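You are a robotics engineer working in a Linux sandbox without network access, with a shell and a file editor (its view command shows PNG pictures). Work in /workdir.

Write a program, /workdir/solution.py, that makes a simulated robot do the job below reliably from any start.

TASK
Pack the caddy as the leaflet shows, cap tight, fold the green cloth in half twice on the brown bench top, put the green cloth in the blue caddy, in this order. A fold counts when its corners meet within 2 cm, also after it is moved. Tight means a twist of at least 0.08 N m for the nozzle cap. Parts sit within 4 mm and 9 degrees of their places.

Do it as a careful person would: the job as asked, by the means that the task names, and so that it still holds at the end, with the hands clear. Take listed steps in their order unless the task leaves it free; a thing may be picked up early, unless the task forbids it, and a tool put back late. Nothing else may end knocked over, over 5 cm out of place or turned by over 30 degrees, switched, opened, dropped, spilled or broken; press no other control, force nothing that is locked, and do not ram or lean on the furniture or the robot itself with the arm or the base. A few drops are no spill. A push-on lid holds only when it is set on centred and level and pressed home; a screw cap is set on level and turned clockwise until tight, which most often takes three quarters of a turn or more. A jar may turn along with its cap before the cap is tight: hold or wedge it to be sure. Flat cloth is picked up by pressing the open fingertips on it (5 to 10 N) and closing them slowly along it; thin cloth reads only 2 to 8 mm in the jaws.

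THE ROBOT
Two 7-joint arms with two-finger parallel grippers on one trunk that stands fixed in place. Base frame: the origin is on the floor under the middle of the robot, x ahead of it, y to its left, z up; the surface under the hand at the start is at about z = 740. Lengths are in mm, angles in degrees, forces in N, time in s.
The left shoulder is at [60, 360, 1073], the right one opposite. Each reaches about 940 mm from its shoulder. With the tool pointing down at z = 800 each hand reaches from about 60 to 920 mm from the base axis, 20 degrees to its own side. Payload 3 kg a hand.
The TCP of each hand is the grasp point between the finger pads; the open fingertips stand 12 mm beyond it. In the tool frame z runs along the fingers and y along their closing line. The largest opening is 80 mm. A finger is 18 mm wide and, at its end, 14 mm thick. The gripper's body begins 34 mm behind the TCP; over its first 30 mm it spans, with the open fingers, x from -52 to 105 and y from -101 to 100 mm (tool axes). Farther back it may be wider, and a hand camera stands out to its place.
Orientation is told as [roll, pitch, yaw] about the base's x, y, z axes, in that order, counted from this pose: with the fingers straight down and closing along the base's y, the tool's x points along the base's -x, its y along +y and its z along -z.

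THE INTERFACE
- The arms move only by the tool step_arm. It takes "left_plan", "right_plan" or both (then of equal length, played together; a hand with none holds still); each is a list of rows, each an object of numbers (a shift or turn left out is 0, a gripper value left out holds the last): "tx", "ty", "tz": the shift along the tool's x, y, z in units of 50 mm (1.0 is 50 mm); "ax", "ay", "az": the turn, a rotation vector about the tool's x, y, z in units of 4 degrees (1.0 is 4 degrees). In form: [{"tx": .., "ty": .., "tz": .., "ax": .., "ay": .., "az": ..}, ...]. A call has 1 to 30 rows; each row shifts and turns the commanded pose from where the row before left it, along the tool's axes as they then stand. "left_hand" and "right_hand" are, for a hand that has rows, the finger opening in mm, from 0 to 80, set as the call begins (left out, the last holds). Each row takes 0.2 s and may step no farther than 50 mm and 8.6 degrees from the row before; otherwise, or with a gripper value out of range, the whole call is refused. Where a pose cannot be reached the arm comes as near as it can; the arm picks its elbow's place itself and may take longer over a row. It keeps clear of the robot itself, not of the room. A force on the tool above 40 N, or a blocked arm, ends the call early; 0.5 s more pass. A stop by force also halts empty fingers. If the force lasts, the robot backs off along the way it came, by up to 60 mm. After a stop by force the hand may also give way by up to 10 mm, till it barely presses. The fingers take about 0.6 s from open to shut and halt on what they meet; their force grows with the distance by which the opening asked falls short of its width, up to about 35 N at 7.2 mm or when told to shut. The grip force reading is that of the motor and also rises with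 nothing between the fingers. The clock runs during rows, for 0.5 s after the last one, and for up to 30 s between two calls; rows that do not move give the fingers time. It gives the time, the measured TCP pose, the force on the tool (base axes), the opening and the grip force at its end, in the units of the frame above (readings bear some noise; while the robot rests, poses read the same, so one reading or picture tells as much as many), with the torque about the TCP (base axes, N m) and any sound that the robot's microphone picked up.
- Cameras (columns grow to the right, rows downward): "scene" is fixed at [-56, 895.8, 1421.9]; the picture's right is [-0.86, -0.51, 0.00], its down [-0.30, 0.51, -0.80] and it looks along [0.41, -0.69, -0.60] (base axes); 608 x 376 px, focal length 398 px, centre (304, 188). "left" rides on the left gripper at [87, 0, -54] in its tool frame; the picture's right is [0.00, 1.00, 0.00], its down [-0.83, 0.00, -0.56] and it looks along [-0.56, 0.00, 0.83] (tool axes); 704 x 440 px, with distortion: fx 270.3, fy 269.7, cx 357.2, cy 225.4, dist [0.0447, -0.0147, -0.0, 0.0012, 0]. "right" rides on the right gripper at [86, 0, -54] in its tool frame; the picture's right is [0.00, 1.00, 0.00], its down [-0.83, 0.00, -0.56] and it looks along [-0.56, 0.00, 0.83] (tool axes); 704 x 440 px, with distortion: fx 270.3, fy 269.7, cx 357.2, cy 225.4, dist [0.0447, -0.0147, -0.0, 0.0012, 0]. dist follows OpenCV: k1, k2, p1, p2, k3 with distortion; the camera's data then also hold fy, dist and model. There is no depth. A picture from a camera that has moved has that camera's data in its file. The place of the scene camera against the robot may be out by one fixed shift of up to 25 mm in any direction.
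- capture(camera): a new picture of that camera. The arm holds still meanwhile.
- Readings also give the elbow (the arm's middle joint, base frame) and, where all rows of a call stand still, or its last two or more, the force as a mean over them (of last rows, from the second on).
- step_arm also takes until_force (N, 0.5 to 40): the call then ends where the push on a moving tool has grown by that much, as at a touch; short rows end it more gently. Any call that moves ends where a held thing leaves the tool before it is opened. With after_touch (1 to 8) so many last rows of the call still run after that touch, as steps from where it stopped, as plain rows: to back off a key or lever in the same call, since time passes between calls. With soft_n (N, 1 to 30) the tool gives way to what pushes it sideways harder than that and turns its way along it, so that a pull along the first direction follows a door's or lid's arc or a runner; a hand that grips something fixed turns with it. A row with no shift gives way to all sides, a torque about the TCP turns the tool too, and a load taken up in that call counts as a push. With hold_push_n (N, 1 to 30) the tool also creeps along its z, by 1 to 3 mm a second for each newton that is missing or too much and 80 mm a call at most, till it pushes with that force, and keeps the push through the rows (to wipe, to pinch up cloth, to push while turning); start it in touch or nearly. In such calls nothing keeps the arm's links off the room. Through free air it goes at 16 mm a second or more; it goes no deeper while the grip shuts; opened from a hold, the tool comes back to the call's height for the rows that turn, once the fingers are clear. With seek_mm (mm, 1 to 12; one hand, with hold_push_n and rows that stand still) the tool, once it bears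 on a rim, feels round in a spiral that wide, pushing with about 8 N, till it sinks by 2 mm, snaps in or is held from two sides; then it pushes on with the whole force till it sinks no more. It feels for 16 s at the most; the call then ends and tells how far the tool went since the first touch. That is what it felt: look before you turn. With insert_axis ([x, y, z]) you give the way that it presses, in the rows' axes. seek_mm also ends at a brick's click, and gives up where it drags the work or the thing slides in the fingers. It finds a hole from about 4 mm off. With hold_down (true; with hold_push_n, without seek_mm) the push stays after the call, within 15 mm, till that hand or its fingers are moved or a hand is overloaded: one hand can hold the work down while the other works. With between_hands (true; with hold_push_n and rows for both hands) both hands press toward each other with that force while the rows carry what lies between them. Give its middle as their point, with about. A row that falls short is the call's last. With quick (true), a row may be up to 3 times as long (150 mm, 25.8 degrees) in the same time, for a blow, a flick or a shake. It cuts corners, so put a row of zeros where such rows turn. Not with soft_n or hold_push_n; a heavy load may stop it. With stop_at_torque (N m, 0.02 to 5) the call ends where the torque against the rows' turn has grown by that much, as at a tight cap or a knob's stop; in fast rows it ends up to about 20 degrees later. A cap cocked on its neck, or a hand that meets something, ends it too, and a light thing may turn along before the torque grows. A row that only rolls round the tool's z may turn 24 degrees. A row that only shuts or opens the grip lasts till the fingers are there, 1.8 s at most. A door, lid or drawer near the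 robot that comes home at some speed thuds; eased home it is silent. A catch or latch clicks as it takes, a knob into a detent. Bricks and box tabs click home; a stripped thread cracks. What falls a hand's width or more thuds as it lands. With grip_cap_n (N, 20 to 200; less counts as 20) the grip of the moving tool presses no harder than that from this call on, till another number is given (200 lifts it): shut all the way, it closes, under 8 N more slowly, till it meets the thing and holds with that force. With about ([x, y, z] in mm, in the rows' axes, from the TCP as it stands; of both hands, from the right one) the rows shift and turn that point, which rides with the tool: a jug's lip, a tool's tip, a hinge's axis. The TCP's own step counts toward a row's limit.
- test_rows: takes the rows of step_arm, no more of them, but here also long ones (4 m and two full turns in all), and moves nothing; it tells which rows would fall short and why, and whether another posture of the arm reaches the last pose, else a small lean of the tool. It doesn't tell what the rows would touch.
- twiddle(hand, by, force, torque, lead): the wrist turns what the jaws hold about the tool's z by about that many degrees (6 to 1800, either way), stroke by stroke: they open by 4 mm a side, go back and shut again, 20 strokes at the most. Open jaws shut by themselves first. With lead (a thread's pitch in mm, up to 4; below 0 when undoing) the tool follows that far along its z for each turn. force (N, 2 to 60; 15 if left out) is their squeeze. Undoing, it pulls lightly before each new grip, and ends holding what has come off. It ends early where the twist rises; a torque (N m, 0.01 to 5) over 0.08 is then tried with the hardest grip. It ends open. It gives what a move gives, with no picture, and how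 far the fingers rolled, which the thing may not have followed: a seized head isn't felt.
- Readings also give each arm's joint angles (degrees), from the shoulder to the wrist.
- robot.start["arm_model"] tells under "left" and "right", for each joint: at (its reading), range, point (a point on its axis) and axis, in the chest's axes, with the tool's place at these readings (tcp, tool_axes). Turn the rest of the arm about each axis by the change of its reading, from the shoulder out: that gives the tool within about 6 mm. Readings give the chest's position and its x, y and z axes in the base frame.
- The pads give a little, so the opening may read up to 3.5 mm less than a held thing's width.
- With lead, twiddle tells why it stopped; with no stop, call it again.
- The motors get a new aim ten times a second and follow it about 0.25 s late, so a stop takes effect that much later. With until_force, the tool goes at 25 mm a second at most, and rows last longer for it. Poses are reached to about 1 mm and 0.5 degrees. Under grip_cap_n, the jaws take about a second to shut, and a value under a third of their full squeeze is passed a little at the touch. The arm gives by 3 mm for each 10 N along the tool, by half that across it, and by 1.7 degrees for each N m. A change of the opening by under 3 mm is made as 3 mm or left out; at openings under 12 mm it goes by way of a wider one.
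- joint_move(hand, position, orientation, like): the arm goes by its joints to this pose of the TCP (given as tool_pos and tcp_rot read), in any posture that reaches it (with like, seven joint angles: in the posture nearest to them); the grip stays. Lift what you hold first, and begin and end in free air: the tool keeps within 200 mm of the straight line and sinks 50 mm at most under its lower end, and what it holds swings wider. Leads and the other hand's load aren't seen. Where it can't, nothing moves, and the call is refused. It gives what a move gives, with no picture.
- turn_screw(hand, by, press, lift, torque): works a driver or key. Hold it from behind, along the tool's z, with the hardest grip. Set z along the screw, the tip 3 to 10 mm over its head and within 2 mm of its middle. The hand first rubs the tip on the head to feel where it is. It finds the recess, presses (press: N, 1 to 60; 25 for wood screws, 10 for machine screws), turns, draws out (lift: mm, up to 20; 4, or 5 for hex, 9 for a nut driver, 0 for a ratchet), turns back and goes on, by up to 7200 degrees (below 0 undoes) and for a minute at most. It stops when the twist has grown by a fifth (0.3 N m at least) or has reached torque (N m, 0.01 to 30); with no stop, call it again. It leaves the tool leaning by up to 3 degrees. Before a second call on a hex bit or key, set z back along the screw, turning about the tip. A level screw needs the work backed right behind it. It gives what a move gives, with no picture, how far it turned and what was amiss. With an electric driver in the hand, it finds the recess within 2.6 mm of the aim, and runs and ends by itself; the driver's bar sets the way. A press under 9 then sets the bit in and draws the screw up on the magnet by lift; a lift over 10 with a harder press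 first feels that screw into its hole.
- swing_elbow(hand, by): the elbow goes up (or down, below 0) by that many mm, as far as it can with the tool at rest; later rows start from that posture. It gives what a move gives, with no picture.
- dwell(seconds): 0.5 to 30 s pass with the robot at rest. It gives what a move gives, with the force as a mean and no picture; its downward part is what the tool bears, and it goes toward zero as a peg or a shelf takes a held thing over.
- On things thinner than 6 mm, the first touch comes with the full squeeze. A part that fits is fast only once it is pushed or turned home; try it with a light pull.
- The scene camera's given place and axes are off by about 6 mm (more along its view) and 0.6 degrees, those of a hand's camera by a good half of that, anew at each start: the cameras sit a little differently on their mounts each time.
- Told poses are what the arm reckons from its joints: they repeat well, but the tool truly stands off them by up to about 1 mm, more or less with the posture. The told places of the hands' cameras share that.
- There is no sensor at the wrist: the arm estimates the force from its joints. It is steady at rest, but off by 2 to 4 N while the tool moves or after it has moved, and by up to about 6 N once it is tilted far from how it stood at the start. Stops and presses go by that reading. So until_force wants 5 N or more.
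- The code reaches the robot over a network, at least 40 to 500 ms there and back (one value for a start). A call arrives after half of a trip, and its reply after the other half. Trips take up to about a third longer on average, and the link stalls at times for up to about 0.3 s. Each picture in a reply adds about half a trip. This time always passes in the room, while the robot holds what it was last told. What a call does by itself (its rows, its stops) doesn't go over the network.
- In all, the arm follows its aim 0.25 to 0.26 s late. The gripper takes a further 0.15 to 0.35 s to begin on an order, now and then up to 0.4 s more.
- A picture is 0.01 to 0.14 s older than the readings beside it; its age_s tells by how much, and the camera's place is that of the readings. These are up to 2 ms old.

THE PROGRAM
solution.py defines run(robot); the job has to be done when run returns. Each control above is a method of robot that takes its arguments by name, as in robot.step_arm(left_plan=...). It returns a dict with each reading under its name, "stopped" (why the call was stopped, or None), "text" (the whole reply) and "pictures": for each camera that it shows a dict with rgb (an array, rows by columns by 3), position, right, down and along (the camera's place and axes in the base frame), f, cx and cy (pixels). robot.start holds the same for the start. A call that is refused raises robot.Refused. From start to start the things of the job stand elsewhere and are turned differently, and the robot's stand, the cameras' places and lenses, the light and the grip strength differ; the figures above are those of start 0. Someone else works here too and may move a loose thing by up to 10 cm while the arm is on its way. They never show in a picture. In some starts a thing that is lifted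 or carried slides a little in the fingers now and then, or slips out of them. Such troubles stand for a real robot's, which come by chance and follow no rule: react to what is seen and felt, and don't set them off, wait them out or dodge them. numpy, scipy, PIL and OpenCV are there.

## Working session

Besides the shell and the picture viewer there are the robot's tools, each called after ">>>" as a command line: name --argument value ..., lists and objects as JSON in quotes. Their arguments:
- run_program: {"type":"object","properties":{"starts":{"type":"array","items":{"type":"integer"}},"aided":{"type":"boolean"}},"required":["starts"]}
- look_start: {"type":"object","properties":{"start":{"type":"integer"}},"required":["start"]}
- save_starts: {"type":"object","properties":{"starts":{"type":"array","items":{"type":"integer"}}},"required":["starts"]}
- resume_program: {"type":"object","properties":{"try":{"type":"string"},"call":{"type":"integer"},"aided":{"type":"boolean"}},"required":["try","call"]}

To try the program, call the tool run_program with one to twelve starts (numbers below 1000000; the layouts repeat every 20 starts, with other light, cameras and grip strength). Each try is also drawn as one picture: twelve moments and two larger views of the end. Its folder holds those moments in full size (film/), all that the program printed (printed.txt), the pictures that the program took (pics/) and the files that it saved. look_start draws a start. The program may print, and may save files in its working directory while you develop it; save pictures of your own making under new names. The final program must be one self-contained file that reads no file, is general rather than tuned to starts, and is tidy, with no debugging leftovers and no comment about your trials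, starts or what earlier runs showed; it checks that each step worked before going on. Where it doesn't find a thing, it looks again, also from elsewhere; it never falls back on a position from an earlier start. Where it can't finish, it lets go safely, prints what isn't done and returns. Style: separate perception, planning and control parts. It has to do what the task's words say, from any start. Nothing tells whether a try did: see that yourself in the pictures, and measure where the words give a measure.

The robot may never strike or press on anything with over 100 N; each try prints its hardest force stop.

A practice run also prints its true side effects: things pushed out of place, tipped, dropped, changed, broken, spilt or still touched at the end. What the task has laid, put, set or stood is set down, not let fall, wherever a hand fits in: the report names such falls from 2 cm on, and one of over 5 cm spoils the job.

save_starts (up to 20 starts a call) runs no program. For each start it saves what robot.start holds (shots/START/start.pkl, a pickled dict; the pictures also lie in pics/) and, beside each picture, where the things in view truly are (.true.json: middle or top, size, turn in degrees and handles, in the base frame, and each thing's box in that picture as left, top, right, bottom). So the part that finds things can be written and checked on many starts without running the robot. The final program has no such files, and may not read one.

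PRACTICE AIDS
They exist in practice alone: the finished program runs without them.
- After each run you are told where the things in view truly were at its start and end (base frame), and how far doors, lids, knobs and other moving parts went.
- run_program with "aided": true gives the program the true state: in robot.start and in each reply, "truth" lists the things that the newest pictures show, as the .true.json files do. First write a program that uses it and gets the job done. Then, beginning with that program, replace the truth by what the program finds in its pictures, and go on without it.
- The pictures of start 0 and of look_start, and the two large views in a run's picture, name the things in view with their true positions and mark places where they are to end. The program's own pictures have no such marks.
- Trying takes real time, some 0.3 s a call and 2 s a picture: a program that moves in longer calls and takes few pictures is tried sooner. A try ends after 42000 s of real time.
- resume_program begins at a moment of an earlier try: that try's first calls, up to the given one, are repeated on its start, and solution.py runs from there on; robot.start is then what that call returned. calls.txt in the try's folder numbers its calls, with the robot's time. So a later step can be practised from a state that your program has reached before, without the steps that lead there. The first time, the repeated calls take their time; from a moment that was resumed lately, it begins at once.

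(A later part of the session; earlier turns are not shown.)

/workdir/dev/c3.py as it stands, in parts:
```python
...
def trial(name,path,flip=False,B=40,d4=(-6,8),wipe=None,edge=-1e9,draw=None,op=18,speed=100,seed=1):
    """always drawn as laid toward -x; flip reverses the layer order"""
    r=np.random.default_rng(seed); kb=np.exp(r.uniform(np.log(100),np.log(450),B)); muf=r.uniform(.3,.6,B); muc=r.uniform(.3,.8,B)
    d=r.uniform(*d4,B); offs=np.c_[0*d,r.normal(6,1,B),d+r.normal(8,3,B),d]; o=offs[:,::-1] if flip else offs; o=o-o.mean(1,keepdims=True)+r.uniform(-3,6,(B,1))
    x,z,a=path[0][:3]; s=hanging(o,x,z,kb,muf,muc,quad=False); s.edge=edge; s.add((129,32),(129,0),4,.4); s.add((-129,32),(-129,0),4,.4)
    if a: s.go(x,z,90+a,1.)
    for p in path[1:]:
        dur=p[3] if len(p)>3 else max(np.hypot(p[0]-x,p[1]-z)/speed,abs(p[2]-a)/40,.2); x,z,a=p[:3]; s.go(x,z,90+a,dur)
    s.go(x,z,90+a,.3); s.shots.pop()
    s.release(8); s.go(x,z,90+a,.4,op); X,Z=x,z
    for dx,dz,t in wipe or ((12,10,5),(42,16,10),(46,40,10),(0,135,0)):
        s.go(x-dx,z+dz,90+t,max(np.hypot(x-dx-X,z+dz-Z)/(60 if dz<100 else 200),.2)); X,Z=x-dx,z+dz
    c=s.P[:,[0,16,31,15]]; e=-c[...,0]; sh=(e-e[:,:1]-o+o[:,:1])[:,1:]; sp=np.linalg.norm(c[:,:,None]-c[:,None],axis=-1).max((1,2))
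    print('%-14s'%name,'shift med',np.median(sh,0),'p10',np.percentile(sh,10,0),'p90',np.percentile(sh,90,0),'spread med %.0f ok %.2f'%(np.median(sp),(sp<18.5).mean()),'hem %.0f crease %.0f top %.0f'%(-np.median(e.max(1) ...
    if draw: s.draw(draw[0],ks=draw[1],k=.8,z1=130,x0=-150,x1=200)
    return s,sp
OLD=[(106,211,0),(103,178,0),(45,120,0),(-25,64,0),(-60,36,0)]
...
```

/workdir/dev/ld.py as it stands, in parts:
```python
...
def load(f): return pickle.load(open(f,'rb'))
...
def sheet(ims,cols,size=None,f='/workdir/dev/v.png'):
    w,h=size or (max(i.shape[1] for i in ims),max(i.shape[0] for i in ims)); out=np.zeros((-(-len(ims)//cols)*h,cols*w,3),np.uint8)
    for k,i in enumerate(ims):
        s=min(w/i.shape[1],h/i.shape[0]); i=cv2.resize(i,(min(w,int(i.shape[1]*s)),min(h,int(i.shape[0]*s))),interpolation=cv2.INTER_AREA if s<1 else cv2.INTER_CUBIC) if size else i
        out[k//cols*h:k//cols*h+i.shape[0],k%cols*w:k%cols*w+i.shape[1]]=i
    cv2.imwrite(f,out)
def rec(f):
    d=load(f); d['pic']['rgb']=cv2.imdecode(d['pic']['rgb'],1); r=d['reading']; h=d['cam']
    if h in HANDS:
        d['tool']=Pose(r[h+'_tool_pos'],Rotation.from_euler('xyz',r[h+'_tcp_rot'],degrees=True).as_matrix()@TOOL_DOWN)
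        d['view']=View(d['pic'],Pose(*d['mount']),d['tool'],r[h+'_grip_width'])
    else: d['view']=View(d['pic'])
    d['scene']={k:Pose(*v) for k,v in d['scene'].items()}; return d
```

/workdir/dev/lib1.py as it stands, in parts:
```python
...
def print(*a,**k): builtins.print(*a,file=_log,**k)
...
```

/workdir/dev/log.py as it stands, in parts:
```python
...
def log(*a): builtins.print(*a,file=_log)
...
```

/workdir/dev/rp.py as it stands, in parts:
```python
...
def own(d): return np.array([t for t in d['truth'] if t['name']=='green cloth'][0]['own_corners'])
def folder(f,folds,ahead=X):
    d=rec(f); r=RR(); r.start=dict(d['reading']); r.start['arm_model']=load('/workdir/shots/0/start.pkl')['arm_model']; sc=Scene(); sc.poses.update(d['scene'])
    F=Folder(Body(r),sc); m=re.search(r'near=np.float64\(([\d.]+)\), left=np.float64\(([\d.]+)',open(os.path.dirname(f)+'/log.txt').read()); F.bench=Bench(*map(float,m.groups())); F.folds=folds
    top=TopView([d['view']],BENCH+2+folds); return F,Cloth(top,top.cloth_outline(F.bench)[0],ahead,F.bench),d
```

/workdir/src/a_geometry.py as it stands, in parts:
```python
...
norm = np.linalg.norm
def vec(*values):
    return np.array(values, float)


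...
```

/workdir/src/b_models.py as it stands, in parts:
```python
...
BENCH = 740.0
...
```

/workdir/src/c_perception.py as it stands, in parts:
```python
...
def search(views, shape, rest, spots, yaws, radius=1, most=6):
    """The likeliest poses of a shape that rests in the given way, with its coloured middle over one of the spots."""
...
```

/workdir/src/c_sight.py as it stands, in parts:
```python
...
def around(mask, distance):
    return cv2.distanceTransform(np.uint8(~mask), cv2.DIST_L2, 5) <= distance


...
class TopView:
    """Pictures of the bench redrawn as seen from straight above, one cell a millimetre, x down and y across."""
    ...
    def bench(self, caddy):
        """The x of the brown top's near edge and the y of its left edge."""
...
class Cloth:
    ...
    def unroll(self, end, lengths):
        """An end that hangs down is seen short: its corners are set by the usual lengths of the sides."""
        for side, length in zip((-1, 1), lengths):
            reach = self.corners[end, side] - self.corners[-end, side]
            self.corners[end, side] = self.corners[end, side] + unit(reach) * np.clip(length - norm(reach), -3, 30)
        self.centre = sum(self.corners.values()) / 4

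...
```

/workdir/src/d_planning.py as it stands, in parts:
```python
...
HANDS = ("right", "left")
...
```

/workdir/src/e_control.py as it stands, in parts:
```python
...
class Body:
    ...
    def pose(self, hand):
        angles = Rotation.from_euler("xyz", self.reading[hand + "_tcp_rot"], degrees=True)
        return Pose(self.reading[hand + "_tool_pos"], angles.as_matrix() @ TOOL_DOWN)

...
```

```bash
cd /workdir && cat > dev/t27.py <<'E'
import sys,re,glob,numpy as np
R=[]
for run in sys.argv[1:]:
  for d in sorted(glob.glob('/workdir/runs/%s_*'%run)):
    L=open(d+'/log.txt').read().split('\n'); k=[i for i,l in enumerate(L) if l.startswith('ST fold_strip>grip')]
    if not k: continue
    k=k[0]; S=[l for l in L[:k+3] if l.startswith('ST ')][-4:]; v=[np.array([int(x) for x in re.findall(r'-?\d+',l.split('L1')[1])[:12]]).reshape(4,3) for l in S]
    tcp=[float(x) for x in re.search(r' r \[(.*?)\]',L[k-3]).group(1).split(',')]; a,b,c,e=v
    o=np.argsort(b[2:,2])+2; h=b[o,2]+b[0,2]-tcp[2]; x=tcp[0]-b[0,0]
    print(d[-12:],'x%4.0f z%3.0f hem%3.0f%3.0f drag%3d  r3%4.0f r4%4.0f | open dx'%(x,tcp[2]-740,*h,b[0,0]-a[0,0],x+h[0],x+h[1]),(c[o]-b[o])[:,[0,2]].ravel(),'| end d',e[o,0],'z',e[o,2],'res',(e[o,0]-x-h).round(),'dy',(e[o,1]-b[o,1]),'y',e[o,1],'L1',(e[0]-b[0])[:2]); R.append((e[o,0]-x-h))
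R=np.array(R); print(np.median(R,0),R.std(0))
E
python3 dev/t27.py 049 050 052
```

```text
049_start564 x -44 z 24 hem  2  6 drag  0  r3 -42 r4 -38 | open dx [-5 -4 -6 -3] | end d [  4 -12] z [3 6] res [46. 26.] dy [ 2 -6] y [11  7] L1 [ 2 -1]
049_start566 x -52 z 30 hem 10 14 drag  0  r3 -42 r4 -38 | open dx [-7 -5 -9  0] | end d [ 6 -2] z [3 7] res [48. 36.] dy [-12 -18] y [4 7] L1 [ 3 -1]
049_start569 x -58 z 29 hem 11 14 drag  0  r3 -46 r4 -44 | open dx [  0 -11   0  -5] | end d [ -1 -11] z [3 6] res [46. 32.] dy [-3 -9] y [3 7] L1 [ 1 -2]
049_start570 x -61 z 29 hem  9 15 drag  0  r3 -52 r4 -46 | open dx [-1 -5 -1  2] | end d [-1 -6] z [3 5] res [51. 40.] dy [ 3 -2] y [ 6 11] L1 [ 1 -1]
049_start585 x -40 z 27 hem 16 19 drag -5  r3 -23 r4 -20 | open dx [ -8   0 -11   4] | end d [20 11] z [9 8] res [43. 31.] dy [-15 -25] y [0 0] L1 [ 1 -2]
049_start592 x -49 z 31 hem  9 13 drag -4  r3 -40 r4 -36 | open dx [ 3 -7 -5 -6] | end d [11  1] z [3 6] res [50. 36.] dy [ 4 -5] y [1 2] L1 [ 1 -2]
049_start595 x -39 z 23 hem 14 14 drag -6  r3 -25 r4 -25 | open dx [2 2 2 2] | end d [18  5] z [9 7] res [43. 30.] dy [-16 -30] y [10  7] L1 [ 3 -2]
049_start597 x -39 z 24 hem 14 15 drag -5  r3 -25 r4 -24 | open dx [-11   6 -14   1] | end d [21  6] z [4 5] res [46. 30.] dy [-16 -29] y [13 14] L1 [ 3 -1]
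049_start603 x -44 z 27 hem 10 15 drag -6  r3 -34 r4 -29 | open dx [  8  -4   2 -11] | end d [  5 -13] z [3 9] res [39. 16.] dy [ -5 -14] y [2 0] L1 [ 0 -1]
049_start607 x -26 z 27 hem  1  8 drag-12  r3 -25 r4 -18 | open dx [-3 -3 -3 -3] | end d [20 12] z [1 7] res [45. 30.] dy [-4 -8] y [13 20] L1 [ 0 -1]
049_start614 x -47 z 26 hem 10 12 drag-11  r3 -37 r4 -35 | open dx [ -5  -9 -10   3] | end d [11 15] z [3 5] res [48. 50.] dy [-3 -3] y [ 2 11] L1 [ 4 -2]
050_start620 x -35 z 29 hem-11 13 drag 16  r3 -46 r4 -22 | open dx [-7  2 -1 -7] | end d [18 23] z [13  1] res [64. 45.] dy [ -8 -11] y [ 5 -5] L1 [ 0 -4]
050_start621 x -33 z 24 hem 16 17 drag  7  r3 -17 r4 -16 | open dx [-9  3 -9  3] | end d [14 23] z [6 6] res [31. 39.] dy [-24 -16] y [-1 -5] L1 [ 1 -2]
050_start623 x -41 z 28 hem 14 18 drag 13  r3 -28 r4 -24 | open dx [ 2 -7 -7 -2] | end d [ 6 -5] z [3 5] res [34. 18.] dy [-18 -24] y [-6 -4] L1 [1 0]
050_start624 x -44 z 24 hem  8 12 drag 14  r3 -37 r4 -33 | open dx [ 3  5  7 -3] | end d [-9  3] z [8 3] res [28. 36.] dy [-11  -6] y [ 2 -2] L1 [ 0 -1]
050_start625 x -39 z 27 hem 12 16 drag 10  r3 -28 r4 -24 | open dx [ 6 -5  2 -1] | end d [12  4] z [3 5] res [40. 28.] dy [-5 -9] y [-3  2] L1 [ 0 -1]
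050_start626 x -33 z 27 hem 14 16 drag  2  r3 -20 r4 -18 | open dx [ -4  -9 -10   1] | end d [20 16] z [1 5] res [40. 34.] dy [-20 -23] y [-8 -2] L1 [3 0]
050_start627 x -39 z 25 hem  9 12 drag 11  r3 -30 r4 -27 | open dx [ 0 -5 -2  9] | end d [12  2] z [3 9] res [42. 29.] dy [ 5 -4] y [11 11] L1 [0 0]
050_start629 x -38 z 28 hem 14 19 drag 11  r3 -24 r4 -19 | open dx [ 2 -7 -5 -6] | end d [9 5] z [3 5] res [33. 24.] dy [-18 -23] y [-3  2] L1 [0 0]
050_start630 x -43 z 26 hem 12 13 drag 11  r3 -30 r4 -29 | open dx [ 5 -5  1  6] | end d [14 16] z [3 3] res [44. 45.] dy [-12 -15] y [-8  0] L1 [ 1 -2]
050_start632 x -45 z 28 hem  7  9 drag 18  r3 -38 r4 -36 | open dx [ 1  2  4 -5] | end d [-3  5] z [11  3] res [35. 41.] dy [-8  0] y [-1 -3] L1 [ 3 -2]
050_start634 x -26 z 24 hem 15 18 drag  3  r3 -11 r4  -8 | open dx [-10  -2  -4  -4] | end d [12 17] z [8 4] res [23. 25.] dy [-19 -16] y [9 4] L1 [3 2]
050_start635 x -34 z 27 hem 16 17 drag  9  r3 -18 r4 -17 | open dx [  1 -10  -3   1] | end d [17 12] z [2 4] res [35. 29.] dy [-16 -21] y [-9 -3] L1 [ 1 -1]
052_start642 x -48 z 22 hem 16 17 drag 22  r3 -31 r4 -30 | open dx [ 2  1 -1  3] | end d [-10   6] z [ 5 10] res [21. 36.] dy [-33 -19] y [2 5] L1 [ 3 -1]
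052_start644 x -61 z 27 hem  8 11 drag 31  r3 -52 r4 -50 | open dx [-2  2  6 -4] | end d [-27 -12] z [7 3] res [26. 38.] dy [-14  -4] y [ 1 -3] L1 [ 0 -3]
052_start645 x -62 z 29 hem 13 17 drag 28  r3 -50 r4 -46 | open dx [ -3 -10  -6  -1] | end d [-11 -16] z [3 5] res [39. 30.] dy [-16 -20] y [-5  0] L1 [4 0]
052_start646 x -53 z 27 hem 13 18 drag 28  r3 -40 r4 -35 | open dx [ -3 -13 -10   0] | end d [1 2] z [3 5] res [41. 37.] dy [-11 -13] y [-3  4] L1 [ 2 -2]
052_start647 x -49 z 23 hem  4  7 drag 22  r3 -46 r4 -42 | open dx [-4 -7  2  3] | end d [-29  -7] z [7 3] res [16. 36.] dy [-19 -12] y [7 2] L1 [ 0 -2]
052_start651 x -57 z 28 hem 16 20 drag 26  r3 -40 r4 -37 | open dx [-9  3 -8  1] | end d [ -3 -26] z [12  5] res [37. 11.] dy [-20 -33] y [3 0] L1 [ 4 -2]
052_start652 x -56 z 27 hem 11 12 drag 30  r3 -45 r4 -44 | open dx [-10   5  -4 -12] | end d [-4 -3] z [16  3] res [41. 41.] dy [-17 -15] y [ 3 -3] L1 [ 3 -2]
052_start654 x -59 z 28 hem 14 16 drag 31  r3 -45 r4 -43 | open dx [ 0 -7 -3  2] | end d [-2 -6] z [3 5] res [43. 37.] dy [-3 -6] y [-7  1] L1 [ 2 -3]
052_start656 x -45 z 27 hem  0 16 drag 18  r3 -45 r4 -29 | open dx [ 3 11  7 -2] | end d [-16 -10] z [7 6] res [29. 19.] dy [-17 -10] y [-3 -5] L1 [ 0 -3]
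052_start657 x -55 z 28 hem 12 16 drag 27  r3 -44 r4 -38 | open dx [-2 -7 -9 -8] | end d [ -8 -19] z [ 3 11] res [36. 20.] dy [-16 -25] y [1 2] L1 [ 2 -1]
052_start658 x -65 z 26 hem 13 16 drag 37  r3 -52 r4 -49 | open dx [ 3 -4 -1 -2] | end d [-14 -22] z [11 13] res [38. 27.] dy [ -5 -11] y [-5 -3] L1 [ 1 -2]
[39.55 31.8 ] [9.4145676  8.69813845]
```

```bash
cd /workdir && cat > dev/t28.py <<'E'
exec(open('/workdir/dev/rp.py').read())
R=[]
for run in sys.argv[1:]:
  for d in sorted(glob.glob('/workdir/runs/%s_*'%run)):
    L=open(d+'/log.txt').read().split('\n'); k=[i for i,l in enumerate(L) if l.startswith('clamp w')]
    if not k: continue
    k=k[0]; o=np.array(eval(re.search(r'own (\[\[.*\]\])',L[k]).group(1))); g=[l for l in L[:k] if ' grip ' in l][-1]
    tcp={h:np.array([float(x) for x in re.search(r' %s \[(.*?)\]'%h[0],g).group(1).split(',')]) for h in HANDS}
    v=[l for l in L[:k] if 'pic v' in l and 'find_cloth' in l][-1].split()[2]
    F,c,dd_=folder(d+'/'+v+'.pkl',1); o0=own(dd_); raw=c.corners[-1,-1].copy(); size=norm(c.corners[1,-1]-raw); c.unroll(-1,(403,407))
    near=np.argsort(o[:,0])[:2]; near=near[np.argsort(o[near,2])]; far=np.argsort(o[:,0])[2:]; far=far[np.argsort(o[far,2])]; t=tcp['right']
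    print(d[-12:],'edge %.0f'%F.bench.near,'seen %.0f'%size,'hem est %.0f'%(t[0]-c.corners[-1,-1][0]),'true',(t[0]-o[near,0]).round(),'inset est %.0f'%(t[1]-c.corners[-1,-1][1]),'true',(t[1]-o[near,1]).round(),'z',(o[near,2]-t[2]).round(),'len',(o[far,0]-o[near,0]),'far moved',(o[far[0]]-o0[far[0]])[:2].round(),'farerr',(c.corners[1,-1]-o0[far[1]])[:2].round(),'before z',(o0[near,2]-740).round(),'over',(F.bench.near-o0[near,0]).round())
E
OMP_NUM_THREADS=1 timeout 550 python3 dev/t28.py 050 052
```

```text
050_start620 edge 243 seen 389 hem est 5 true [-8.  8.] inset est 21 true [-8. 10.] z [-4.  4.] len [378 400] far moved [-3.  0.] farerr [ 2. -4.] before z [-31. -18.] over [19. 24.]
050_start621 edge 397 seen 397 hem est 8 true [16. 13.] inset est 22 true [ 4. 14.] z [2. 6.] len [397 401] far moved [-4.  1.] farerr [ 3. -1.] before z [-18. -10.] over [27. 22.]
050_start623 edge 345 seen 395 hem est 13 true [12.  6.] inset est 23 true [12. 16.] z [5. 7.] len [395 394] far moved [0. 0.] farerr [ 2. -0.] before z [-14.  -7.] over [25. 21.]
050_start624 edge 295 seen 390 hem est 10 true [4. 4.] inset est 21 true [ 5. 14.] z [2. 6.] len [388 395] far moved [0. 0.] farerr [ 2. -3.] before z [-23. -12.] over [22. 22.]
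050_start625 edge 345 seen 396 hem est 11 true [11.  5.] inset est 22 true [11. 16.] z [4. 6.] len [394 394] far moved [0. 0.] farerr [ 2. -2.] before z [-10.  -4.] over [24. 20.]
050_start626 edge 344 seen 393 hem est 9 true [13.  9.] inset est 22 true [ 6. 12.] z [2. 5.] len [400 402] far moved [-1.  0.] farerr [ 1. -5.] before z [-19. -11.] over [24. 20.]
050_start627 edge 295 seen 388 hem est 12 true [8. 4.] inset est 22 true [ 9. 14.] z [2. 5.] len [393 394] far moved [1. 1.] farerr [ 1. -2.] before z [-19. -11.] over [24. 21.]
050_start629 edge 345 seen 394 hem est 11 true [11.  4.] inset est 22 true [12. 16.] z [5. 8.] len [394 394] far moved [0. 0.] farerr [ 2. -4.] before z [-14.  -7.] over [25. 20.]
050_start630 edge 395 seen 393 hem est 12 true [10.  5.] inset est 21 true [ 5. 13.] z [2. 5.] len [391 394] far moved [0. 0.] farerr [ 2. -2.] before z [-15.  -7.] over [25. 20.]
050_start632 edge 294 seen 393 hem est 6 true [4. 2.] inset est 21 true [ 6. 15.] z [1. 5.] len [385 389] far moved [-7.  6.] farerr [ 1. -4.] before z [-22. -12.] over [23. 20.]
050_start634 edge 447 seen 396 hem est 8 true [13. 14.] inset est 23 true [ 5. 12.] z [2. 6.] len [372 383] far moved [-26.  -3.] farerr [ 2. -3.] before z [-21. -11.] over [26. 23.]
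050_start635 edge 395 seen 399 hem est 8 true [12.  8.] inset est 21 true [ 8. 15.] z [4. 6.] len [399 401] far moved [0. 0.] farerr [ 2. -3.] before z [-19. -12.] over [26. 22.]
052_start640 edge 244 seen 387 hem est 4 true [-5.  2.] inset est 22 true [13. 14.] z [-35.   5.] len [384 397] far moved [0. 0.] farerr [ 4. -4.] before z [-29. -15.] over [18. 22.]
052_start642 edge 395 seen 400 hem est 6 true [19. 17.] inset est 22 true [-1.  8.] z [0. 4.] len [380 385] far moved [-27.   3.] farerr [ 2. -5.] before z [-17. -10.] over [24. 21.]
052_start644 edge 295 seen 390 hem est 11 true [6. 3.] inset est 21 true [ 4. 16.] z [2. 7.] len [388 392] far moved [0. 0.] farerr [ 3. -2.] before z [-23. -11.] over [23. 22.]
052_start645 edge 344 seen 393 hem est 14 true [11.  6.] inset est 23 true [10. 15.] z [3. 6.] len [394 393] far moved [0. 0.] farerr [ 1. -4.] before z [-15.  -8.] over [23. 20.]
052_start646 edge 346 seen 398 hem est 8 true [14.  8.] inset est 22 true [ 7. 11.] z [4. 6.] len [400 400] far moved [0. 0.] farerr [ 3. -4.] before z [-13.  -6.] over [25. 21.]
052_start647 edge 293 seen 389 hem est 10 true [2. 2.] inset est 22 true [ 4. 14.] z [1. 6.] len [389 395] far moved [1. 1.] farerr [ 1. -4.] before z [-23. -12.] over [21. 19.]
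052_start651 edge 396 seen 395 hem est 12 true [19. 13.] inset est 23 true [ 5. 11.] z [3. 5.] len [400 400] far moved [1. 0.] farerr [ 5. -5.] before z [-15.  -8.] over [26. 22.]
052_start652 edge 295 seen 392 hem est 8 true [7. 6.] inset est 21 true [ 8. 14.] z [2. 5.] len [394 399] far moved [0. 0.] farerr [ 2. -1.] before z [-19. -12.] over [23. 21.]
052_start654 edge 446 seen 397 hem est 9 true [10.  5.] inset est 23 true [ 8. 15.] z [3. 6.] len [396 397] far moved [0. 0.] farerr [ 1. -3.] before z [-16.  -8.] over [26. 21.]
052_start656 edge 296 seen 393 hem est 8 true [-2.  9.] inset est 22 true [ 1. 17.] z [-0.  5.] len [377 393] far moved [-6.  2.] farerr [ 4. -1.] before z [-27. -15.] over [20. 23.]
052_start657 edge 346 seen 396 hem est 10 true [12.  5.] inset est 23 true [12. 18.] z [3. 6.] len [395 395] far moved [0. 0.] farerr [ 3. -3.] before z [-15.  -7.] over [26. 21.]
052_start658 edge 295 seen 392 hem est 8 true [10.  5.] inset est 23 true [11. 15.] z [4. 6.] len [397 398] far moved [0. 0.] farerr [ 2. -5.] before z [-20. -11.] over [23. 20.]
```

View /workdir/start0/pics/000_scene.png

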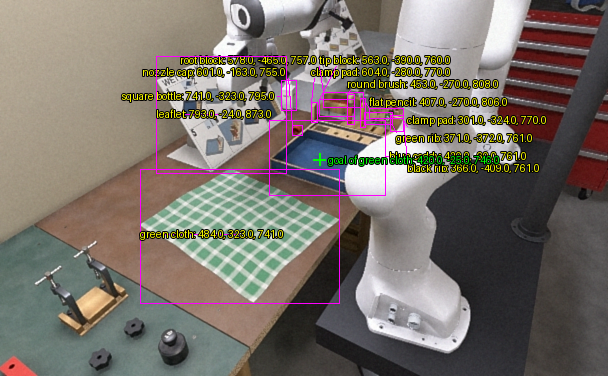

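```bash
cd /workdir && python3 - <<'E'
import json,glob
for s in range(20):
    T={}
    for f in glob.glob('shots/%d/pics/*.true.json'%s):
        d=json.load(open(f)); d=d if isinstance(d,list) else d.get('things',d)
        for t in d:
            if 'centre' in t: T[t['name']]=t
    c=T['blue caddy']['centre']
    print(s,c[:2],[(n,round(t['centre'][0]-c[0]),round(t['centre'][1]-c[1]-35),t.get('size')) for n,t in T.items() if n!='blue caddy' and abs(t['centre'][1]-c[1]-35)<190 and 100<t['centre'][0]-c[0]<400 and ('leaf' in n or 'rack' in n or 'stand' in n or 'block' in n or 'holder' in n)])
print(list(T))
E
```

```text
0 [420.0, -60.0] [('leaflet', 373, 1, [420.0, 193.0, 265.0])]
1 [570.0, -110.0] []
2 [570.0, -110.0] []
3 [520.0, -110.0] []
4 [470.0, -160.0] [('leaflet', 391, -66, [420.0, 193.0, 265.0])]
5 [520.0, -160.0] []Traceback (most recent call last):
  File "<stdin>", line 8, in <module>
KeyError: 'blue caddy'
```

```bash
cd /workdir && sed -i 's/muf=r.uniform(.3,.6,B); muc=r.uniform(.3,.8,B)/muf=r.uniform(.2,.45,B); muc=r.uniform(.4,.9,B)/' dev/c3.py && cat > /tmp/s2.py <<'E'
exec(open('/workdir/dev/c3.py').read())
D=(-2,12)
V={'old':dict(path=OLD),
'w160':dict(path=[(160,215,0),(155,190,0),(70,150,0),(10,95,0),(-30,60,0),(-60,36,0)]),
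't150':dict(path=[(150,200,45),(145,175,45),(70,135,45),(10,90,25),(-30,62,10),(-60,36,0)]),
't180':dict(path=[(180,200,45),(175,170,45),(90,120,45),(20,88,25),(-30,62,10),(-60,36,0)]),
't180low':dict(path=[(180,200,45),(175,170,45),(110,115,45),(45,75,20),(-10,50,5),(-60,36,0)]),
't210':dict(path=[(210,200,45),(205,170,45),(130,115,45),(50,80,22),(-10,55,8),(-60,36,0)]),
't130':dict(path=[(135,200,45),(130,175,45),(70,125,45),(10,85,25),(-30,60,10),(-60,36,0)]),
't180-70':dict(path=[(180,200,45),(175,170,45),(110,115,45),(45,75,20),(-10,50,5),(-70,36,0)]),
't180z28':dict(path=[(180,200,45),(175,170,45),(110,115,45),(45,75,20),(-10,50,5),(-68,27,0)]),
't180z48':dict(path=[(180,200,45),(175,170,45),(110,115,45),(45,75,20),(-10,58,12),(-58,48,12)]),
}
V['t180low']['draw']=(range(8),(3,4,5,6,7,11))
for k in list(V)[int(sys.argv[1])::2]: trial(k,d4=D,**V[k])
E
for i in 0 1; do OMP_NUM_THREADS=1 timeout 550 python3 /tmp/s2.py $i & done; wait
```

```text
old            shift med [ -5. -12. -17.] p10 [ -6. -32. -39.] p90 [ -3. -10. -14.] spread med 20 ok 0.42 hem -97 crease 94 top 31
w160           shift med [ -5.  -9. -15.] p10 [ -5. -11. -16.] p90 [ -4.  -7. -13.] spread med 18 ok 0.70 hem -98 crease 94 top 29
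t150           shift med [ -4.  -9. -14.] p10 [ -5. -11. -16.] p90 [ -3.  -7. -12.] spread med 17 ok 0.72 hem -98 crease 94 top 29
t180           shift med [ -4.  -9. -14.] p10 [ -5. -11. -16.] p90 [ -3.  -6. -12.] spread med 17 ok 0.72 hem -98 crease 94 top 28
t180low        shift med [ -5. -10. -15.] p10 [ -6. -11. -17.] p90 [ -4.  -8. -12.] spread med 18 ok 0.62 hem -97 crease 94 top 29
t210           shift med [ -4.  -9. -14.] p10 [ -5. -11. -17.] p90 [ -3.  -8. -12.] spread med 17 ok 0.70 hem -98 crease 94 top 29
t130           shift med [ -5. -10. -14.] p10 [ -6. -12. -17.] p90 [ -4.  -8. -12.] spread med 18 ok 0.70 hem -97 crease 95 top 28
t180-70        shift med [ -5. -10. -14.] p10 [ -6. -11. -17.] p90 [ -4.  -8. -12.] spread med 18 ok 0.65 hem -107 crease 84 top 29
t180z28        shift med [ -5. -11. -16.] p10 [ -6. -14. -19.] p90 [ -4.  -8. -13.] spread med 20 ok 0.38 hem -100 crease 91 top 30
t180z48        shift med [ -4.  -8. -13.] p10 [ -5. -10. -15.] p90 [ -3.  -7. -11.] spread med 17 ok 0.80 hem -98 crease 95 top 29
```

View /workdir/dev/v.png

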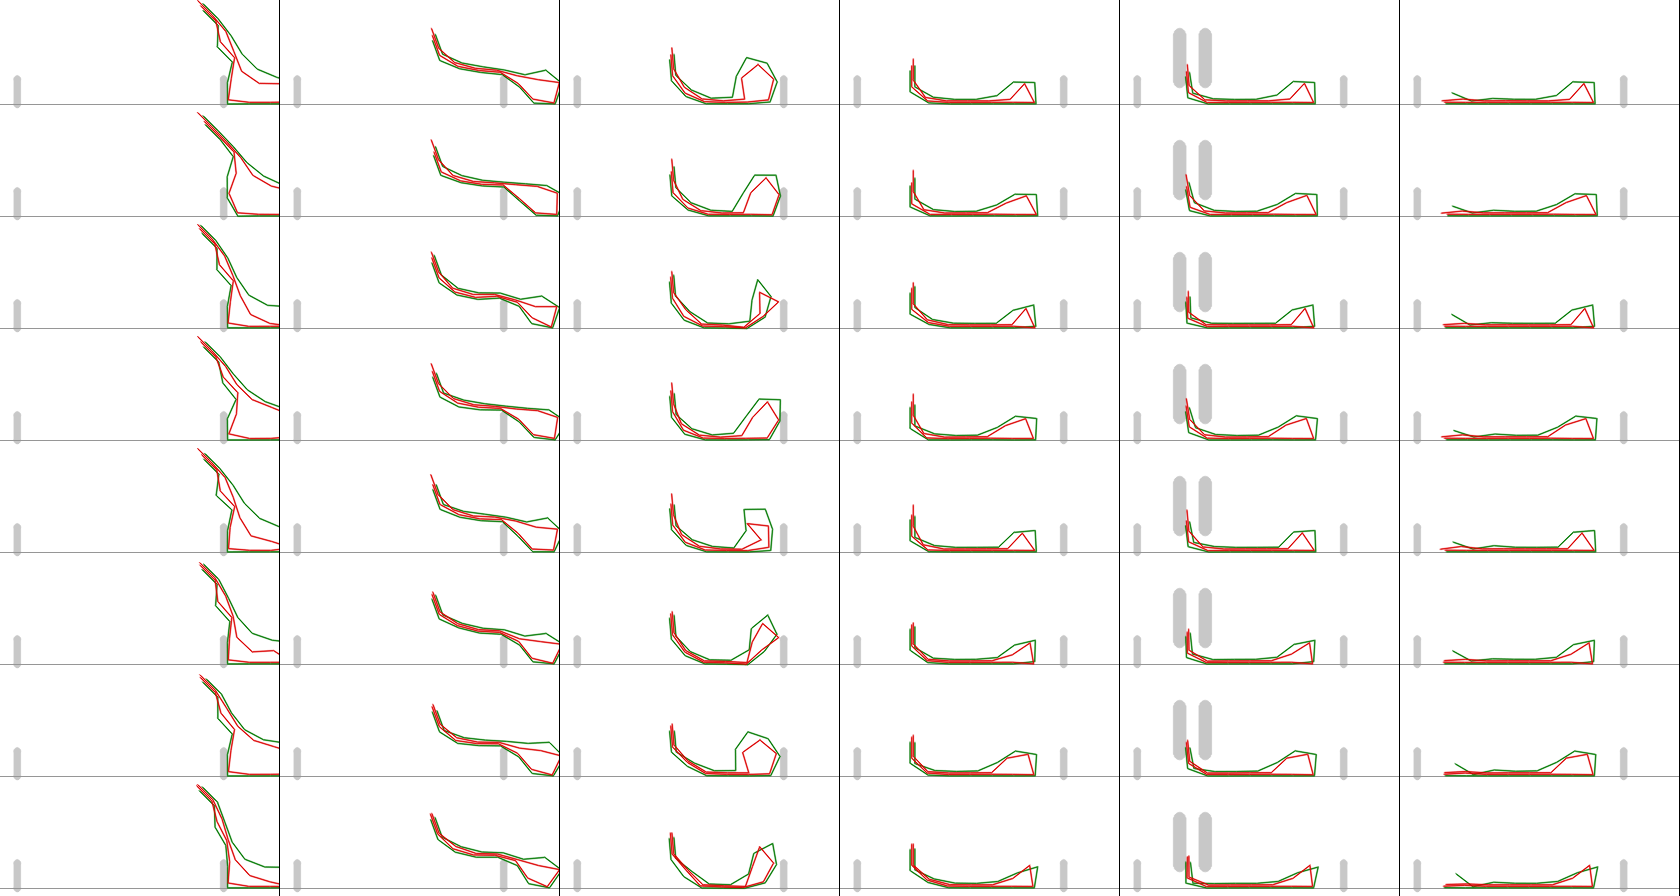

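```bash
cd /workdir && cat > /tmp/s2.py <<'E'
exec(open('/workdir/dev/c3.py').read())
D=(-2,12); H=[(160,200,45),(155,172,45),(80,125,45)]
V={
'z48t15':dict(path=H+[(15,85,28),(-58,48,15)],wipe=((12,5,18),(42,12,18),(46,40,10),(0,135,0))),
'z60t30':dict(path=H+[(15,90,35),(-55,60,30)],wipe=((12,0,30),(42,3,30),(46,40,10),(0,135,0))),
'z60t30op10':dict(path=H+[(15,90,35),(-55,60,30)],wipe=((12,0,30),(42,3,30),(46,40,10),(0,135,0)),op=10),
'z60t30op30':dict(path=H+[(15,90,35),(-55,60,30)],wipe=((12,0,30),(42,3,30),(46,40,10),(0,135,0)),op=30),
'z75t45':dict(path=H+[(15,95,45),(-50,75,45)],wipe=((12,0,45),(45,3,45),(50,40,20),(0,135,0))),
'z75t45far':dict(path=H+[(15,95,45),(-65,75,45)],wipe=((12,0,45),(45,3,45),(50,40,20),(0,135,0))),
'z90t60':dict(path=H+[(15,100,60),(-55,90,60)],wipe=((12,0,60),(45,3,60),(50,40,30),(0,135,0))),
'z60t0':dict(path=H+[(15,90,20),(-50,60,0)],wipe=((12,0,5),(42,3,10),(46,40,10),(0,135,0))),
'z36op10':dict(path=H+[(15,85,20),(-60,36,0)],op=10),
'z36low':dict(path=H+[(15,85,20),(-60,36,0)],wipe=((12,-8,0),(42,-10,0),(46,40,10),(0,135,0))),
}
V['z75t45']['draw']=(range(8),(4,5,6,7,8,10))
for k in list(V)[int(sys.argv[1])::2]: trial(k,d4=D,**V[k])
E
for i in 0 1; do OMP_NUM_THREADS=1 timeout 550 python3 /tmp/s2.py $i & done; wait
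```

```text
z48t15         shift med [ -4.  -7. -12.] p10 [ -5.  -8. -13.] p90 [ -3.  -6. -10.] spread med 14 ok 0.93 hem -99 crease 95 top 28
z60t30         shift med [ -4.  -7. -10.] p10 [ -4.  -8. -12.] p90 [-3. -6. -9.] spread med 12 ok 1.00 hem -100 crease 94 top 28
z60t30op30     shift med [ -4.  -6. -10.] p10 [ -4.  -8. -12.] p90 [-3. -5. -9.] spread med 13 ok 1.00 hem -101 crease 94 top 28
z60t30op10     shift med [ -4.  -7. -11.] p10 [ -4.  -8. -13.] p90 [-3. -6. -9.] spread med 13 ok 1.00 hem -99 crease 96 top 29
z75t45far      shift med [-3. -6. -9.] p10 [ -4.  -9. -26.] p90 [-2. -4. -7.] spread med 12 ok 0.90 hem -117 crease 78 top 27
z75t45         shift med [-3. -5. -9.] p10 [ -4.  -8. -27.] p90 [-2. -4. -7.] spread med 13 ok 0.90 hem -103 crease 91 top 27
z90t60         shift med [  -3. -104. -111.] p10 [  -4. -140. -152.] p90 [-1. -3. -8.] spread med 109 ok 0.35 hem -116 crease 74 top 27
z60t0          shift med [ -4.  -8. -13.] p10 [ -5.  -9. -16.] p90 [ -3.  -7. -12.] spread med 17 ok 0.75 hem -103 crease 91 top 29
z36op10        shift med [ -4.  -9. -14.] p10 [ -5. -11. -16.] p90 [ -3.  -6. -12.] spread med 17 ok 0.70 hem -98 crease 94 top 28
z36low         shift med [ -4.  -9. -14.] p10 [ -5. -11. -16.] p90 [ -3.  -6. -11.] spread med 17 ok 0.72 hem -98 crease 94 top 28
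```

View /workdir/dev/v.png

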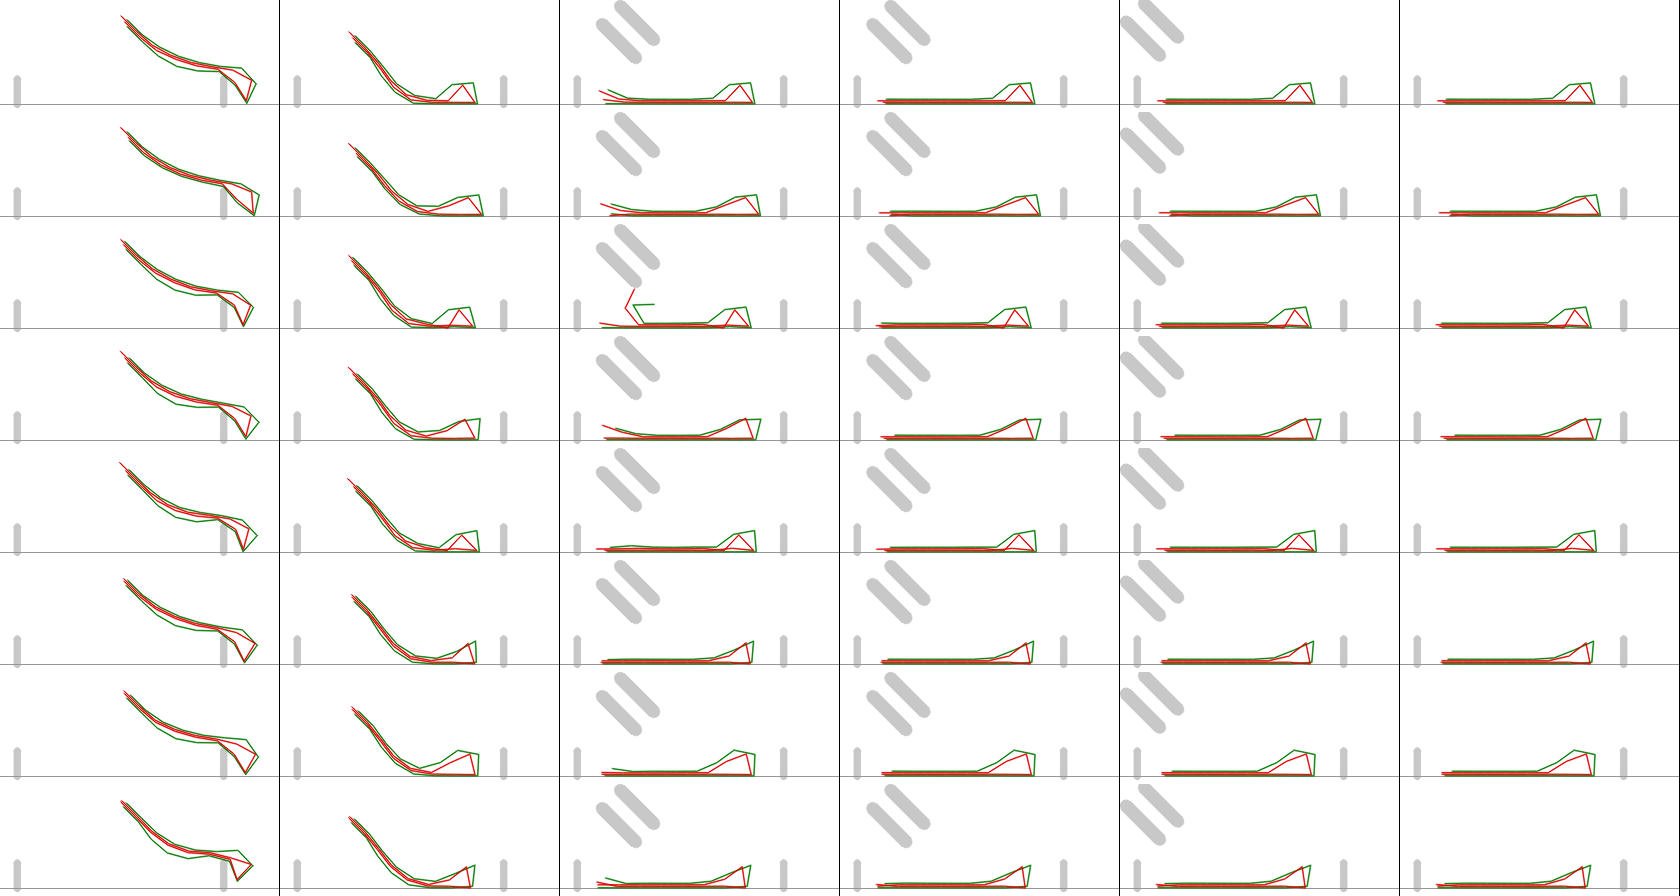

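```bash
cd /workdir && cat dev/ld.py dev/t24.py dev/sub.py; cat > /tmp/c.py <<'E'
exec(open('/workdir/dev/rp.py').read())
ims=[]
for run in ('052_start640','052_start644','052_start656','052_start658','050_start624','050_start625'):
    fs=sorted(glob.glob('/workdir/runs/%s/v*.pkl'%run)); k=[i for i,f in enumerate(fs) if 'stow>clamp_overhang>clamp>confirm' in load(f)['where']][0]
    F,c,d=folder(fs[k-1],2,-X); d2=rec(fs[k]); top=TopView([d2['view']],BENCH+4); place=vec(F.bench.near+80,c.corners[1,1][1]+22,0)
    x, y = np.maximum((place - top.ORIGIN)[:2].astype(int) - 150, 0)
    now, before = (mask[x:x + 300, y:y + 300] for mask in (top.green & c.top.seen, around(c.top.green, 33)))
    print(run,now.sum(),before[now].mean(),d2['view'].pose.p.round())
    ims.append(np.uint8(d2['view'].rgb[...,::-1].clip(0,255))); ims.append(cv2.resize(np.uint8(np.dstack([before*120,now*255,top.seen[x:x+300,y:y+300]*90])),(704,440)))
sheet([cv2.resize(i,None,fx=.6,fy=.6) for i in ims],4)
E
OMP_NUM_THREADS=1 timeout 550 python3 /tmp/c.py
```

```text
import glob,pickle,os,sys,time
for _f in sorted(glob.glob('/workdir/src/[a-y]_*.py')): exec(compile(open(_f).read(),_f,'exec'))
np.set_printoptions(precision=2,suppress=True,linewidth=200)
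def load(f): return pickle.load(open(f,'rb'))
def draw(view,items,scale=3,crop=True,pad=15):
    im=cv2.resize(view.rgb[...,::-1].clip(0,255).astype(np.uint8),None,fx=scale,fy=scale,interpolation=cv2.INTER_CUBIC); allp=[]
    for shape,pose in items:
        e=shape.visible_edges(pose.inverse()@view.pose.p); P=pose@e.points; P=P[view.shows(P)] if len(P) else P
        if not len(P): continue
        px=view.pixels(P); allp.append(px)
        for u in (px+.5)*scale-.5: cv2.circle(im,tuple(int(round(a*8)) for a in u),8,(0,255,0),-1,cv2.LINE_AA,3)
    if crop and allp:
        a=np.vstack(allp); lo=np.maximum(a.min(0)-pad,0)*scale; hi=(a.max(0)+pad)*scale; im=im[int(lo[1]):int(hi[1]),int(lo[0]):int(hi[0])]
    return im
def sheet(ims,cols,size=None,f='/workdir/dev/v.png'):
    w,h=size or (max(i.shape[1] for i in ims),max(i.shape[0] for i in ims)); out=np.zeros((-(-len(ims)//cols)*h,cols*w,3),np.uint8)
    for k,i in enumerate(ims):
        s=min(w/i.shape[1],h/i.shape[0]); i=cv2.resize(i,(min(w,int(i.shape[1]*s)),min(h,int(i.shape[0]*s))),interpolation=cv2.INTER_AREA if s<1 else cv2.INTER_CUBIC) if size else i
        out[k//cols*h:k//cols*h+i.shape[0],k%cols*w:k%cols*w+i.shape[1]]=i
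    cv2.imwrite(f,out)
def rec(f):
    d=load(f); d['pic']['rgb']=cv2.imdecode(d['pic']['rgb'],1); r=d['reading']; h=d['cam']
    if h in HANDS:
        d['tool']=Pose(r[h+'_tool_pos'],Rotation.from_euler('xyz',r[h+'_tcp_rot'],degrees=True).as_matrix()@TOOL_DOWN)
        d['view']=View(d['pic'],Pose(*d['mount']),d['tool'],r[h+'_grip_width'])
    else: d['view']=View(d['pic'])
    d['scene']={k:Pose(*v) for k,v in d['scene'].items()}; return d
import sys; A_=sys.argv[1:]; __name__='x'
exec(open('/workdir/dev/t16.py').read())
tip=lambda d:'' if not d else ' tips %s'%[round(np.degrees(np.arcsin(abs(r.way[9].R[2,1])))) for r in d[0].routes.values()]
for n in map(int,A_):
    F,c,cx,cy=setup(n); P=F.planner(); t=time.time(); T=lambda:'%.0fs'%(time.time()-t)
    d=P.second_fold(P.edge_places(),True); print(n,(cx,cy),'F2',sd(d,9),T())
    d=P.stowing(P.edge_places(),True); print('   ST',sd(d,13),tip(d),T())
    if d: d=P.stowing([d[0].label]); print('   ST',sd(d,13),tip(d),T())
def sub(f,a,b):
    s=open(f).read(); assert s.count(a)==1,(f,a[:60],s.count(a)); open(f,'w').write(s.replace(a,b))
A,B,C,D,E,F,G,Z=['/workdir/src/%s.py'%n for n in('a_geometry','b_models','c_perception','d_planning','e_control','f_packing','g_folding','z_run')]
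def between(f,a,b,new):
    s=open(f).read(); i=s.index(a); j=s.index(b,i) if b else len(s); open(f,'w').write(s[:i]+new+s[j:])
T='/workdir/src/d_two_hands.py'; S='/workdir/src/c_sight.py'
052_start640 6287 0.8670271989820264 [127. 195. 861.]
052_start644 6409 0.7860820720861289 [178. 144. 859.]
052_start656 5217 0.8307456392562775 [182. 180. 866.]
052_start658 5732 0.7998953244940684 [187. 184. 862.]
050_start624 3543 0.9997177533163986 [181. 183. 862.]
050_start625 3996 0.977977977977978 [236. 104. 860.]
```

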